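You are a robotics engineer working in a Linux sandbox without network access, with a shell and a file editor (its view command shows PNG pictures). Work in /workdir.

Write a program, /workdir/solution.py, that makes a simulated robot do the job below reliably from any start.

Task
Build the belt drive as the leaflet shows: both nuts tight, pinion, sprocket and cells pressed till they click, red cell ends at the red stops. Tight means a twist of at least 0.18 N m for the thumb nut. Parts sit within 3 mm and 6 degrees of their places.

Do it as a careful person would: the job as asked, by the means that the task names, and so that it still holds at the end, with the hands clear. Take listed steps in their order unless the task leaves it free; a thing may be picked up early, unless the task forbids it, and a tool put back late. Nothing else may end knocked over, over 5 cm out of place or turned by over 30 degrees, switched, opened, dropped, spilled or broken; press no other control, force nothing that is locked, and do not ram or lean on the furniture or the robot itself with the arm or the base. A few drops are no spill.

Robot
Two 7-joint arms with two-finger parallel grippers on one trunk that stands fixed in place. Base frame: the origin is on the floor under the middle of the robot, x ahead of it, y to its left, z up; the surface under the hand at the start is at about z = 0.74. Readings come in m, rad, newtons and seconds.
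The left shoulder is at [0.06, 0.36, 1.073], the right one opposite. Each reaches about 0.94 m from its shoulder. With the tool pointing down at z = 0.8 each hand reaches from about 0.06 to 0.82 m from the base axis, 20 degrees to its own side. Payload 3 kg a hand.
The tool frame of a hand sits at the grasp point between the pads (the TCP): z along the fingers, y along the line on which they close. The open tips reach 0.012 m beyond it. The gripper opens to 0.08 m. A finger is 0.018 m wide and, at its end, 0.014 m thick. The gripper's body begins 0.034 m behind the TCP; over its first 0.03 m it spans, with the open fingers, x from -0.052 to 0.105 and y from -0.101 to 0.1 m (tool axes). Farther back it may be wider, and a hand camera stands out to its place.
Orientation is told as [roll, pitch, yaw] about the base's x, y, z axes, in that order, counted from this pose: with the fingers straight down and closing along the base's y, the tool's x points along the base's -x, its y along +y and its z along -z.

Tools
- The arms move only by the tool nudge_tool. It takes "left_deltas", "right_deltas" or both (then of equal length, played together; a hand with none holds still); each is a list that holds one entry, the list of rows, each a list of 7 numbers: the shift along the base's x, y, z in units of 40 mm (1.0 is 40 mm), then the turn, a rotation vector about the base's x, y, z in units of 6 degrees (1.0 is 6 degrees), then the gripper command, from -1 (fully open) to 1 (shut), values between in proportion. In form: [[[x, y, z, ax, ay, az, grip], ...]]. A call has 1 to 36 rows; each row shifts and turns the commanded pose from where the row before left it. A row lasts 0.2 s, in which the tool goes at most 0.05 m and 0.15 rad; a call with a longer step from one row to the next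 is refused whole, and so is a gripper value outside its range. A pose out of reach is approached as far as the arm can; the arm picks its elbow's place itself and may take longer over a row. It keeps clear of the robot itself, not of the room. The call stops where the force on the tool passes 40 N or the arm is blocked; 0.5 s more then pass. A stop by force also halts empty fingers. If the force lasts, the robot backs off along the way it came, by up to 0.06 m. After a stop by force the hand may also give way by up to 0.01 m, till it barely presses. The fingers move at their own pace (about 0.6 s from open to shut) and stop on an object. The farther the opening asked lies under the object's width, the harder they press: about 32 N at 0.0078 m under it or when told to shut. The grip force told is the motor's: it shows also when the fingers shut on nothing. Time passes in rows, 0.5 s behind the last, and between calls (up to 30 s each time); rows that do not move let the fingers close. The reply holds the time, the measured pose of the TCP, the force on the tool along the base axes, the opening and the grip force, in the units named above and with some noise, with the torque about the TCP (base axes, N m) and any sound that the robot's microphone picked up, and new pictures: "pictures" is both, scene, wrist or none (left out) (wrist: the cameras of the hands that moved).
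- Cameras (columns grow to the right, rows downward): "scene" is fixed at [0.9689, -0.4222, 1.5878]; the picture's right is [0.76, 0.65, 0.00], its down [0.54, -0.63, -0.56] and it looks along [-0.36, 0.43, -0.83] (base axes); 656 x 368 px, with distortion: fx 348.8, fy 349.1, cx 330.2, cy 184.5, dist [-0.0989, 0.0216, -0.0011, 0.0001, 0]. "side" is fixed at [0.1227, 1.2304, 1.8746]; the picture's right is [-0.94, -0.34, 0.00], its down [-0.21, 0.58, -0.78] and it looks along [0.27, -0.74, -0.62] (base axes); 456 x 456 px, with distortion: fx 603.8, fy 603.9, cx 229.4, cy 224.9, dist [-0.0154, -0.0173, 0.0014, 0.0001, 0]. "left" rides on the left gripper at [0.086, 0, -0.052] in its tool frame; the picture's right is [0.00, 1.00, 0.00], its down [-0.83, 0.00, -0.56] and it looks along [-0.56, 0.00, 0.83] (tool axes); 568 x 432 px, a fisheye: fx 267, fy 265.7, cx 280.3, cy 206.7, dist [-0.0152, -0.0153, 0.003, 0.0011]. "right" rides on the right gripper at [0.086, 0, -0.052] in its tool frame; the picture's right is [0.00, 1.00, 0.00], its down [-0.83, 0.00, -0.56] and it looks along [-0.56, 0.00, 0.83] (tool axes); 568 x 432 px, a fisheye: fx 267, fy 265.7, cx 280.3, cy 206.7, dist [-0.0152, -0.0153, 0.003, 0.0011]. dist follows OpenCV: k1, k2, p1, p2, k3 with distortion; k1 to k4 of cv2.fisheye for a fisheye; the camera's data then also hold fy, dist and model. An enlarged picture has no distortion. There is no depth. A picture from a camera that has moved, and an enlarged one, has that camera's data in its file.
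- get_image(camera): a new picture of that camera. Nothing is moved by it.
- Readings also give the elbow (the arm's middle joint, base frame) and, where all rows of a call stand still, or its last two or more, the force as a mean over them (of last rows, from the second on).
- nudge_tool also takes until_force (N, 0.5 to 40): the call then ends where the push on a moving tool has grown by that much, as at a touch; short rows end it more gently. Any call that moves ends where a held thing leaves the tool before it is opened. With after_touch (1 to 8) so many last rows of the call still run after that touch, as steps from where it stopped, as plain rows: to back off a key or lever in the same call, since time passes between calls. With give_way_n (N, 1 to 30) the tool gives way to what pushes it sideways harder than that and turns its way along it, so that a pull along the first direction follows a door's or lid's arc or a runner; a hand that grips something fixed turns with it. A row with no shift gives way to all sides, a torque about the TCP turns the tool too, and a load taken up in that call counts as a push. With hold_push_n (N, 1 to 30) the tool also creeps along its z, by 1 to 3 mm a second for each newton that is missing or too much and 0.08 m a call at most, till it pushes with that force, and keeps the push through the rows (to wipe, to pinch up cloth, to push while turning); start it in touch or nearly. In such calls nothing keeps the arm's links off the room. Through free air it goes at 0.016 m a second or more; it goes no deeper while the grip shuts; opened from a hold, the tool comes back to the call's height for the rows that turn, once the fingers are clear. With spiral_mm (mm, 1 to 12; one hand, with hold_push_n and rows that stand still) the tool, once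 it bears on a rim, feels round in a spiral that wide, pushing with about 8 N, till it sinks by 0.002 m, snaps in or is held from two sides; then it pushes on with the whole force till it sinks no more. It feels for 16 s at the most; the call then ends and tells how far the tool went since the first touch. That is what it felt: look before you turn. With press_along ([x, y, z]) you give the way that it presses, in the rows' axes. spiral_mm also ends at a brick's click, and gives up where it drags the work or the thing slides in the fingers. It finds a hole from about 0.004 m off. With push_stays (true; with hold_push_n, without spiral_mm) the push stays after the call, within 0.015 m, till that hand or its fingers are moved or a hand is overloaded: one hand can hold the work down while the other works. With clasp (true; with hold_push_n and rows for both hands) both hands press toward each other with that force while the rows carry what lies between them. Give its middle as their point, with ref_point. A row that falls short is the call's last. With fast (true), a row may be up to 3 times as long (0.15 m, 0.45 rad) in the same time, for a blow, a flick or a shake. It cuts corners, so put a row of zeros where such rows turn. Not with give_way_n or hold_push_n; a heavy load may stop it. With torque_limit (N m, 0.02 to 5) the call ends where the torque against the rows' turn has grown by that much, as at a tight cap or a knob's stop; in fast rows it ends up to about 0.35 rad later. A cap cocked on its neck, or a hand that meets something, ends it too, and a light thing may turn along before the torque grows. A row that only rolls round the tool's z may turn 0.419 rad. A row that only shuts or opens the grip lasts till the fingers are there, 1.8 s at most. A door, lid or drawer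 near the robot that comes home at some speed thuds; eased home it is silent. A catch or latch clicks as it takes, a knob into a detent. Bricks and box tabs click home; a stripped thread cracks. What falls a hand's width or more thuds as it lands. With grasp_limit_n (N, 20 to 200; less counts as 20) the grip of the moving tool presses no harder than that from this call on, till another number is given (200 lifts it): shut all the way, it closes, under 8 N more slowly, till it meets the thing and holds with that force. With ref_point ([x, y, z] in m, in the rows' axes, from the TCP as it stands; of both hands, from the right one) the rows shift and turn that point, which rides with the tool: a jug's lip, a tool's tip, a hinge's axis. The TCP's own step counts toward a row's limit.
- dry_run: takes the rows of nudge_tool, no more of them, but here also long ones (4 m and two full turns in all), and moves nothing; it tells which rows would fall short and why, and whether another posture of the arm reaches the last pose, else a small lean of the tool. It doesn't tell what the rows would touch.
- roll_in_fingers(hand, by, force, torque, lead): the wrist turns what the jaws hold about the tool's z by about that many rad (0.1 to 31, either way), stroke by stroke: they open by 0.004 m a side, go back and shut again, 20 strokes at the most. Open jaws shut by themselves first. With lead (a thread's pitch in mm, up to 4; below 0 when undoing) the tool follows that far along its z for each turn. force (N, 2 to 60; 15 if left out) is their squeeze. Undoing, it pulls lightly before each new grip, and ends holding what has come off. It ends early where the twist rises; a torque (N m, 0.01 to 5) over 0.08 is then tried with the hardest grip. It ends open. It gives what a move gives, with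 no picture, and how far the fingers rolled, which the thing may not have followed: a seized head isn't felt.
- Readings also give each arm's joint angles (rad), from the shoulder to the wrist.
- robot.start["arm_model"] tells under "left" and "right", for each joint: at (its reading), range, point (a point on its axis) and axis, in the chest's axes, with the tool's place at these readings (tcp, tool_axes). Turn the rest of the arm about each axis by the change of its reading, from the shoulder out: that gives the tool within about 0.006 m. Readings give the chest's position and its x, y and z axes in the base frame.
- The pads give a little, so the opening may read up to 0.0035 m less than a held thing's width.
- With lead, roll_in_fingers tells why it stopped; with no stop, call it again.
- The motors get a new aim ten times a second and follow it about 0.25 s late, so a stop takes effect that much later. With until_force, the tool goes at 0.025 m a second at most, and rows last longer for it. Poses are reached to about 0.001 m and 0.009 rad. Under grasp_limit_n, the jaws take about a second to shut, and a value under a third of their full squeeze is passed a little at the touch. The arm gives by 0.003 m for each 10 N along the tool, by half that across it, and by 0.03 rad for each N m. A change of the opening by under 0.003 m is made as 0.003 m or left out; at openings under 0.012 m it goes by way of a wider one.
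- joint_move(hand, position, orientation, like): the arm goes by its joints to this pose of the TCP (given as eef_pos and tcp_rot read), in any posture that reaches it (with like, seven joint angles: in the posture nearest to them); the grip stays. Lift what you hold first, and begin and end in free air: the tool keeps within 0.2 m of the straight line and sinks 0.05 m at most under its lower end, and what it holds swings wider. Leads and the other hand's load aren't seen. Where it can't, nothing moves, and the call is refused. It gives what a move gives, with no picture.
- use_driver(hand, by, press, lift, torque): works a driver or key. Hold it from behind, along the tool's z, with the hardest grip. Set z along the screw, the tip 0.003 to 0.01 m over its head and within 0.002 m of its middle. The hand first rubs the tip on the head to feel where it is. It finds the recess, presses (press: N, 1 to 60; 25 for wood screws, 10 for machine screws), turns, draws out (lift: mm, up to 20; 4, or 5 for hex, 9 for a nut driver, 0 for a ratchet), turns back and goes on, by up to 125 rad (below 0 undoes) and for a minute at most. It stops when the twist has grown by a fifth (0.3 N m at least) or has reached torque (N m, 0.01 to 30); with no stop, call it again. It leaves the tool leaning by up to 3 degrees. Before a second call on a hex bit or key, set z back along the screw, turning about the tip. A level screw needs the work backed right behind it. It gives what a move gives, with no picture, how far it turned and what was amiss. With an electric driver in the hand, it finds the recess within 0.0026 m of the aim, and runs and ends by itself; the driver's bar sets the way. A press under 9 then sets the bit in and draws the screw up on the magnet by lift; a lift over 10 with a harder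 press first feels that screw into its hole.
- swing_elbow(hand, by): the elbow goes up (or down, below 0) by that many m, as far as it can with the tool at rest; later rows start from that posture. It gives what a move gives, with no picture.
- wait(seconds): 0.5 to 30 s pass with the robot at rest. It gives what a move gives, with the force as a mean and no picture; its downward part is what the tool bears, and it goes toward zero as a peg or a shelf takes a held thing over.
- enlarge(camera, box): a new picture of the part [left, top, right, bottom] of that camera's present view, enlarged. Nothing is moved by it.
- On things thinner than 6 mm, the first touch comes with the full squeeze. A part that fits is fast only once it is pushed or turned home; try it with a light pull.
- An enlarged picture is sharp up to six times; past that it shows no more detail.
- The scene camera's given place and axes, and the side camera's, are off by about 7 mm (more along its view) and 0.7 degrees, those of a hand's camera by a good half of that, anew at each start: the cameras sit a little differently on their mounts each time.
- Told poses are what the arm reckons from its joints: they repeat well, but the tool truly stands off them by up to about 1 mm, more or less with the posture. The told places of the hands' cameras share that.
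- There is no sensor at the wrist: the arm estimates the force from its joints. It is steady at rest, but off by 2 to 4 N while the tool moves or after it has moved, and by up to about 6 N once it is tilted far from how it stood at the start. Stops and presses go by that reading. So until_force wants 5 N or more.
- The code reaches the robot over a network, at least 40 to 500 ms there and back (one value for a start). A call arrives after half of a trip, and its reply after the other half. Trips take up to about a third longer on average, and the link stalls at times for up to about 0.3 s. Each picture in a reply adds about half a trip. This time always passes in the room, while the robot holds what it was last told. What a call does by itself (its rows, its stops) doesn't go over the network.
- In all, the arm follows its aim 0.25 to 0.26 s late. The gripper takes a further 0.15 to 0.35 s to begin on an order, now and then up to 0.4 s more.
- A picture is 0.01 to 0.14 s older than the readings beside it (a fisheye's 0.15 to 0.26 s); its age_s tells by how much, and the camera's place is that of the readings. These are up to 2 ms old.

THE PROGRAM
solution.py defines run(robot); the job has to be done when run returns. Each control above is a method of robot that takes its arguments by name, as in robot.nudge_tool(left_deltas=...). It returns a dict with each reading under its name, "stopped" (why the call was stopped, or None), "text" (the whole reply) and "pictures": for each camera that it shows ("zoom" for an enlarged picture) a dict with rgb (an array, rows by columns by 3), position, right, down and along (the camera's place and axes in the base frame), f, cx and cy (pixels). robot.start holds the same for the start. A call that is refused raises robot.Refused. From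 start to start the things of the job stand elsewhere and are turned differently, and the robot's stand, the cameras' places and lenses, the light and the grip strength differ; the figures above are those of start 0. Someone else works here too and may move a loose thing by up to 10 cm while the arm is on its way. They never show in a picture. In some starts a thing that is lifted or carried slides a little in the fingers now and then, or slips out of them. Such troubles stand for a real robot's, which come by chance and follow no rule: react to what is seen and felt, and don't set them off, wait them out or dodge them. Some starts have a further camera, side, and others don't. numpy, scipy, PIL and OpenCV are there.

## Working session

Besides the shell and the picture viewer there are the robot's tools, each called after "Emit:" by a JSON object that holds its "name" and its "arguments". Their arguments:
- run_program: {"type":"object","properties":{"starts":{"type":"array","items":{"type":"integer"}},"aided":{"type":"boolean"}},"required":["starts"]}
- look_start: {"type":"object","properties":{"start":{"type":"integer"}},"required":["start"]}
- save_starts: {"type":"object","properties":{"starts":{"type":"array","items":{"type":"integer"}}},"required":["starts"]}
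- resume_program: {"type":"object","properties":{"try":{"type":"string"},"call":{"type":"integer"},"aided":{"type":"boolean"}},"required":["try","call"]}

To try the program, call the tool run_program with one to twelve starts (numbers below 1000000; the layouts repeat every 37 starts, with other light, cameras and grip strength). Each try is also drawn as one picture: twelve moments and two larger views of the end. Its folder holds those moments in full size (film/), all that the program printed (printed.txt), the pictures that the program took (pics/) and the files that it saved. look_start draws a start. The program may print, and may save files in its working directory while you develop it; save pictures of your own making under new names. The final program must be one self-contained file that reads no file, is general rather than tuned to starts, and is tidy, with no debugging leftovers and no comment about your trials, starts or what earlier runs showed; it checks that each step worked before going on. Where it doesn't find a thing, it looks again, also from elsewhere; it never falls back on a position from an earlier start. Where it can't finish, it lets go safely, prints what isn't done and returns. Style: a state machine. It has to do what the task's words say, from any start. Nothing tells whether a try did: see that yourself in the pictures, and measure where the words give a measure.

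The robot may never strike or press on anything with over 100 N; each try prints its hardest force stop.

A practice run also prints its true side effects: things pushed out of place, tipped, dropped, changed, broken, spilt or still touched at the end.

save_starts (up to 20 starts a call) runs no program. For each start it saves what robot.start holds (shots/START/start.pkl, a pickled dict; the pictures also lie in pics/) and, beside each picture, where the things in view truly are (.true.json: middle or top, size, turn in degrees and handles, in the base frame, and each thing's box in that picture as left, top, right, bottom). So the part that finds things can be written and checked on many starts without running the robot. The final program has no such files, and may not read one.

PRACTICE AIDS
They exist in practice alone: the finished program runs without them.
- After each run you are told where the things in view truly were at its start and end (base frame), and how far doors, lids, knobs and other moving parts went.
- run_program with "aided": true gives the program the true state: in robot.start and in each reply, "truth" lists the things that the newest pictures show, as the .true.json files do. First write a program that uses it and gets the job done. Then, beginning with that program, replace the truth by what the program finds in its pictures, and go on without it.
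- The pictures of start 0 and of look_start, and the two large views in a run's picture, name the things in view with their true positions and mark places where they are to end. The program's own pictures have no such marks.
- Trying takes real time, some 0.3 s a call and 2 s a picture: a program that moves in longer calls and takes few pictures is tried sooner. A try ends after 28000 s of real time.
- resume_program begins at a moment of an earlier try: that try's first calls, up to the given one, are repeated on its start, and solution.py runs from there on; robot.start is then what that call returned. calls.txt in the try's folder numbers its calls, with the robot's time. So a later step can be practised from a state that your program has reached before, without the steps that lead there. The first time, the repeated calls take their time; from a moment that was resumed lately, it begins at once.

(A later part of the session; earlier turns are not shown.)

```bash
cd /workdir && ls -R runs/004_start0; head -c 1500 runs/004_start0/printed.txt; cat runs/004_start0/calls.txt
```

```text
runs/004_start0:
a.pkl
a.png
b.pkl
b.png
calls.txt
film
film.png
pics
printed.txt
solution.py
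z0.pkl
z0.png
z1.pkl
z1.png
z2.pkl
z2.png
z3.pkl
z3.png
z4.pkl
z4.png
zb.pkl
zb.png

runs/004_start0/film:
00_0s.png
01_0s.png
02_0s.png
03_5s.png
04_5s.png
05_5s.png
06_5s.png
07_5s.png
08_5s.png
09_10s.png
10_10s.png
11_10s.png

runs/004_start0/pics:
000_left.json
000_left.png
000_right.json
000_right.png
000_scene.json
000_scene.png
000_side.json
000_side.png
002_left.json
002_left.png
003_zoom.json
003_zoom.png
005_zoom.json
005_zoom.png
006_zoom.json
006_zoom.png
007_zoom.json
007_zoom.png
008_zoom.json
008_zoom.png
009_left.json
009_left.png
010_zoom.json
010_zoom.png
['Refused', 'start']
[{'name': 'can motor', 'centre': [0.558, 0.167, 0.771], 'size': [0.028, 0.028, 0.044], 'yaw': 162.0, 'tilt': 0, 'foot_top_z': [0.749, 0.793]}, {'name': 'white bush', 'centre': [0.649, 0.286, 0.762], 'size': [0.012, 0.011, 0.026], 'yaw': 85.0, 'tilt': 0, 'foot_top_z': [0.749, 0.775]}, {'name': 'white gear', 'centre': [0.701, -0.258, 0.757], 'size': [0.047, 0.047, 0.016], 'yaw': -87.0, 'tilt': 0, 'foot_top_z': [0.749, 0.765]}, {'name': 'yellow bush', 'centre': [0.736, 0.08, 0.766], 'size': [0.012, 0.011, 0.034], 'yaw': -179.0, 'tilt': 0, 'foot_top_z': [0.749, 0.783]}, {'name': 'yellow gear', 'centre': [0.799, -0.095, 0.757], 'size': [0.047, 0.047, 0.016], 'yaw': -116.0, 'tilt': 0, 'foot_top_z': [0.749, 0.765]}, {'name': 'blue bush', 'centre': [0.773, 0.218, 0.77], 'size': [0.012, 0.011, 0.042], 'yaw': -54.0, 'tilt': 0, 'foot_top_z': [0.749, 0.791]}, {'name': 'blue gear', 'centre': [0.518, -0.183, 0.763], 'size': [0.055, 0.055, 0.034], 'yaw': -2.0, 'tilt': 13, 'foot_top_z': [0.74, 0.785]}, {'name': 'gear bridge', 'centre': [0.78, 0.043, 0.761], 'size': [0.198, 0.026, 0.005], 'yaw': -90.0, 'tilt': 0, 'foot_top_z': [0.759, 0.764]}, {'name': 'motor pinion', 'centre': [0.595, 0.268, 0.762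], 'size': [0.015, 0.015, 0.01], 'yaw': -90.0, 'tilt': 0, 'foot_top_z': [0.757, 0.767]}, {'name': 'thumb nut', 'centre': [0.696, 0.224, 0.756], 'size': [0.025, 0.025, 0.015], 'yaw': -13.0, 'tilt': 0, 'foot_top_z': [0.749, 0.764]}, {'name': 'thumb nut', 'centre': [0.769, 0.262, 01 1.5 s nudge_tool
2 4.9 s nudge_tool
3 5.4 s enlarge
4 5.8 s enlarge
5 6.2 s enlarge
6 6.7 s enlarge
7 7.1 s enlarge
8 8.9 s nudge_tool
9 9.3 s enlarge
```

View /workdir/runs/004_start0/film.png

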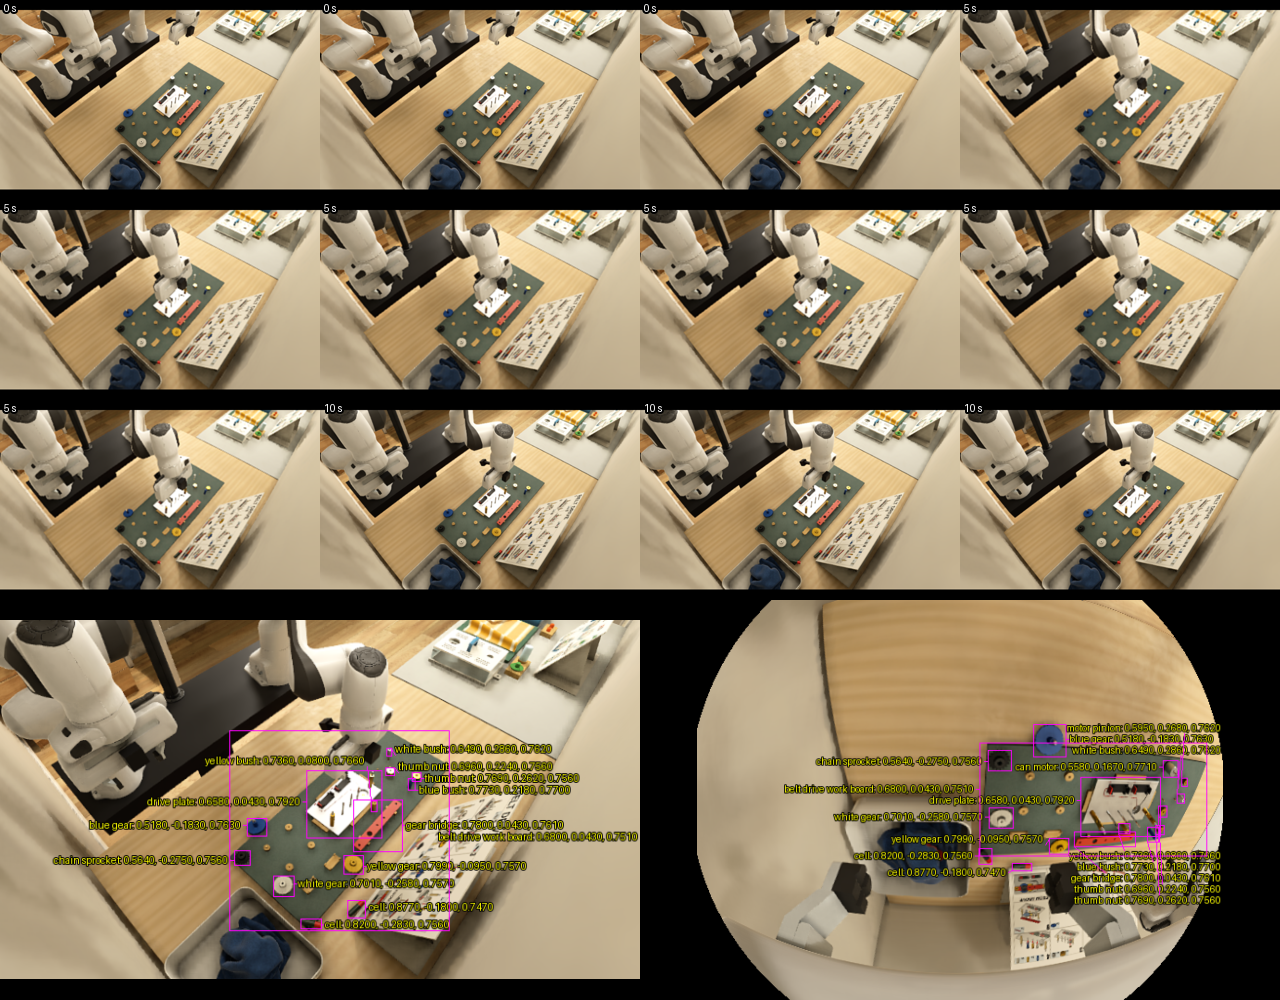

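View /workdir/runs/004_start0/a.png

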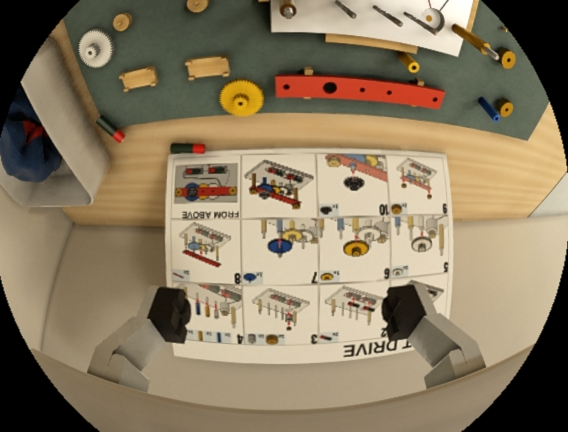

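View /workdir/runs/004_start0/z0.png

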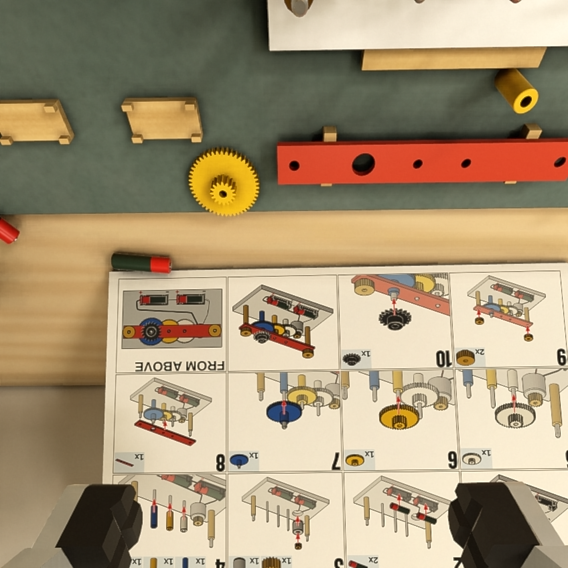

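View /workdir/runs/004_start0/zb.png

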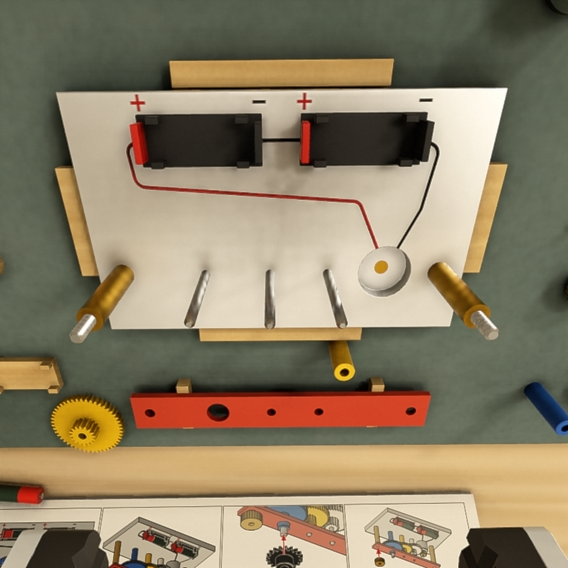

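```bash
cd /workdir && cat > /tmp/head.py <<'E'
import numpy as np, cv2, pickle
from scipy.spatial.transform import Rotation as Rot
def save(name,p):
    cv2.imwrite(name+'.png',p['rgb'][:,:,::-1])
    pickle.dump(p,open(name+'.pkl','wb'))
def go(robot,st,hand,pos,rpy=(0,0,0),pics='none'):
    p0=np.array(st[hand+'_eef_pos']); R0=Rot.from_euler('xyz',st[hand+'_tcp_rot'])
    R1=Rot.from_euler('xyz',rpy)
    d=np.array(pos)-p0; rv=(R1*R0.inv()).as_rotvec()
    n=int(max(1,np.ceil(np.linalg.norm(d)/0.04),np.ceil(np.linalg.norm(rv)/0.12)))
    rows=[list(d/n/0.04)+list(rv/n/np.radians(6))+[-1]]*n
    r=robot.nudge_tool(**{hand+'_deltas':[rows]},pictures=pics)
    print(hand,r[hand+'_eef_pos'],r[hand+'_tcp_rot'],r['stopped'])
    return r
def proj(p,X):
    X=np.asarray(X,float)-p['position']; c=np.array([X@p['right'],X@p['down'],X@p['along']])
    r=np.hypot(c[0],c[1]); th=np.arctan2(r,c[2]); k=p['dist']
    td=th*(1+k[0]*th**2+k[1]*th**4+k[2]*th**6+k[3]*th**8)
    return np.array([p['cx']+p['f']*td*c[0]/r,p['cy']+p['fy']*td*c[1]/r])
E
cat /tmp/head.py > solution.py; cat >> solution.py <<'E'
def run(robot):
    st=robot.start
    st=go(robot,st,'right',[0.45,-0.35,1.1])
    st=go(robot,st,'left',[0.74,-0.02,1.06],(0,-0.8,0),'wrist')
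    st=robot.get_image(camera='left')
    save('a',st['pictures']['left'])
    i=0
    for y in (105,175,245):
      for x in (150,225,300,375):
        b=[x-10,y-25,x+90,y+75]
        r=robot.enlarge(camera='left',box=b); save('z%d'%i,r['pictures']['zoom']); i+=1
    print({k:v for k,v in r['pictures']['zoom'].items() if k!='rgb'})
    print({k:v for k,v in st['pictures']['left'].items() if k!='rgb'})
E
```

```text
(no output)
```

Emit:
{"name": "run_program", "arguments": {"starts": [0]}}

```text
start 0: the program ran to its end; ended at 10 s after 15 calls; force stops 0; side effects: none; picture: runs/005_start0/film.png
truly, at the start (base frame, m): can motor middle [0.558, 0.167, 0.771], turned 162.0 degrees; white bush middle [0.649, 0.286, 0.762], turned 85.0 degrees; white gear middle [0.701, -0.258, 0.757], turned -87.0 degrees; yellow bush middle [0.736, 0.08, 0.766], turned -179.0 degrees; yellow gear middle [0.799, -0.095, 0.757], turned -116.0 degrees; blue bush middle [0.773, 0.218, 0.77], turned -54.0 degrees; blue gear middle [0.518, -0.183, 0.763], turned -2.0 degrees; gear bridge middle [0.78, 0.043, 0.761], turned -90.0 degrees; motor pinion middle [0.595, 0.268, 0.762], turned -90.0 degrees; thumb nut middle [0.696, 0.224, 0.756], turned -13.0 degrees; thumb nut middle [0.769, 0.262, 0.756], turned 117.0 degrees; chain sprocket middle [0.564, -0.275, 0.756], turned -89.0 degrees; cell middle [0.877, -0.18, 0.747], turned 83.0 degrees; cell middle [0.82, -0.283, 0.756], turned 29.0 degrees; drive plate middle [0.658, 0.043, 0.792], turned -90.0 degrees; belt drive work board middle [0.68, 0.043, 0.751], turned -90.0 degrees
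truly, at the end (base frame, m): can motor middle [0.558, 0.167, 0.771], turned 162.0 degrees; white bush middle [0.649, 0.286, 0.762], turned 85.0 degrees; white gear middle [0.701, -0.258, 0.757], turned -87.0 degrees; yellow bush middle [0.736, 0.08, 0.766], turned -179.0 degrees; yellow gear middle [0.799, -0.095, 0.757], turned -116.0 degrees; blue bush middle [0.773, 0.218, 0.77], turned -54.0 degrees; blue gear middle [0.518, -0.183, 0.763], turned -2.0 degrees; gear bridge middle [0.78, 0.043, 0.761], turned -90.0 degrees; motor pinion middle [0.595, 0.268, 0.762], turned -90.0 degrees; thumb nut middle [0.696, 0.224, 0.756], turned -13.0 degrees; thumb nut middle [0.769, 0.262, 0.756], turned 117.0 degrees; chain sprocket middle [0.564, -0.275, 0.756], turned -89.0 degrees; cell middle [0.877, -0.18, 0.747], turned 83.0 degrees; cell middle [0.82, -0.283, 0.756], turned 29.0 degrees; drive plate middle [0.658, 0.043, 0.792], turned -90.0 degrees; belt drive work board middle [0.68, 0.043, 0.751], turned -90.0 degrees
right [0.4489, -0.3503, 1.0999] [0.004, 0.0, 0.0] None
left [0.7395, -0.0212, 1.0603] [-0.002, -0.797, 0.0] None
{'position': array([ 0.6425, -0.0195,  1.0338]), 'right': array([ 9.0e-04,  1.0e+00, -2.4e-03]), 'down': array([0.1713, 0.0022, 0.9852]), 'along': array([ 0.9852, -0.0014, -0.1713]), 'f': 955.8, 'cx': -314.8, 'cy': -13.0, 'age_s': 0.193}
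{'position': array([ 0.6425, -0.0195,  1.0338]), 'right': array([ 8.0e-04,  1.0e+00, -2.4e-03]), 'down': array([0.1714, 0.0022, 0.9852]), 'along': array([ 0.9852, -0.0012, -0.1714]), 'f': 267.0, 'cx': 280.3, 'cy': 206.7, 'fy': 265.7, 'dist': array([-0.0152, -0.0153,  0.003 ,  0.0011]), 'model': 'fisheye', 'age_s': 0.189}
```

```bash
cd /workdir/runs/005_start0 && python3 -c "
import cv2,numpy as np
ims=[cv2.imread('z%d.png'%i) for i in range(12)]
print([i.shape for i in ims])
ims=[cv2.resize(i,(450,450)) for i in ims]
m=np.vstack([np.hstack(ims[r*4:r*4+4]) for r in range(3)])
cv2.imwrite('m.png',m[::-1,::-1])
"
```

```text
[(568, 568, 3), (568, 568, 3), (568, 568, 3), (568, 568, 3), (568, 568, 3), (568, 568, 3), (568, 568, 3), (568, 568, 3), (568, 568, 3), (568, 568, 3), (568, 568, 3), (568, 568, 3)]
```

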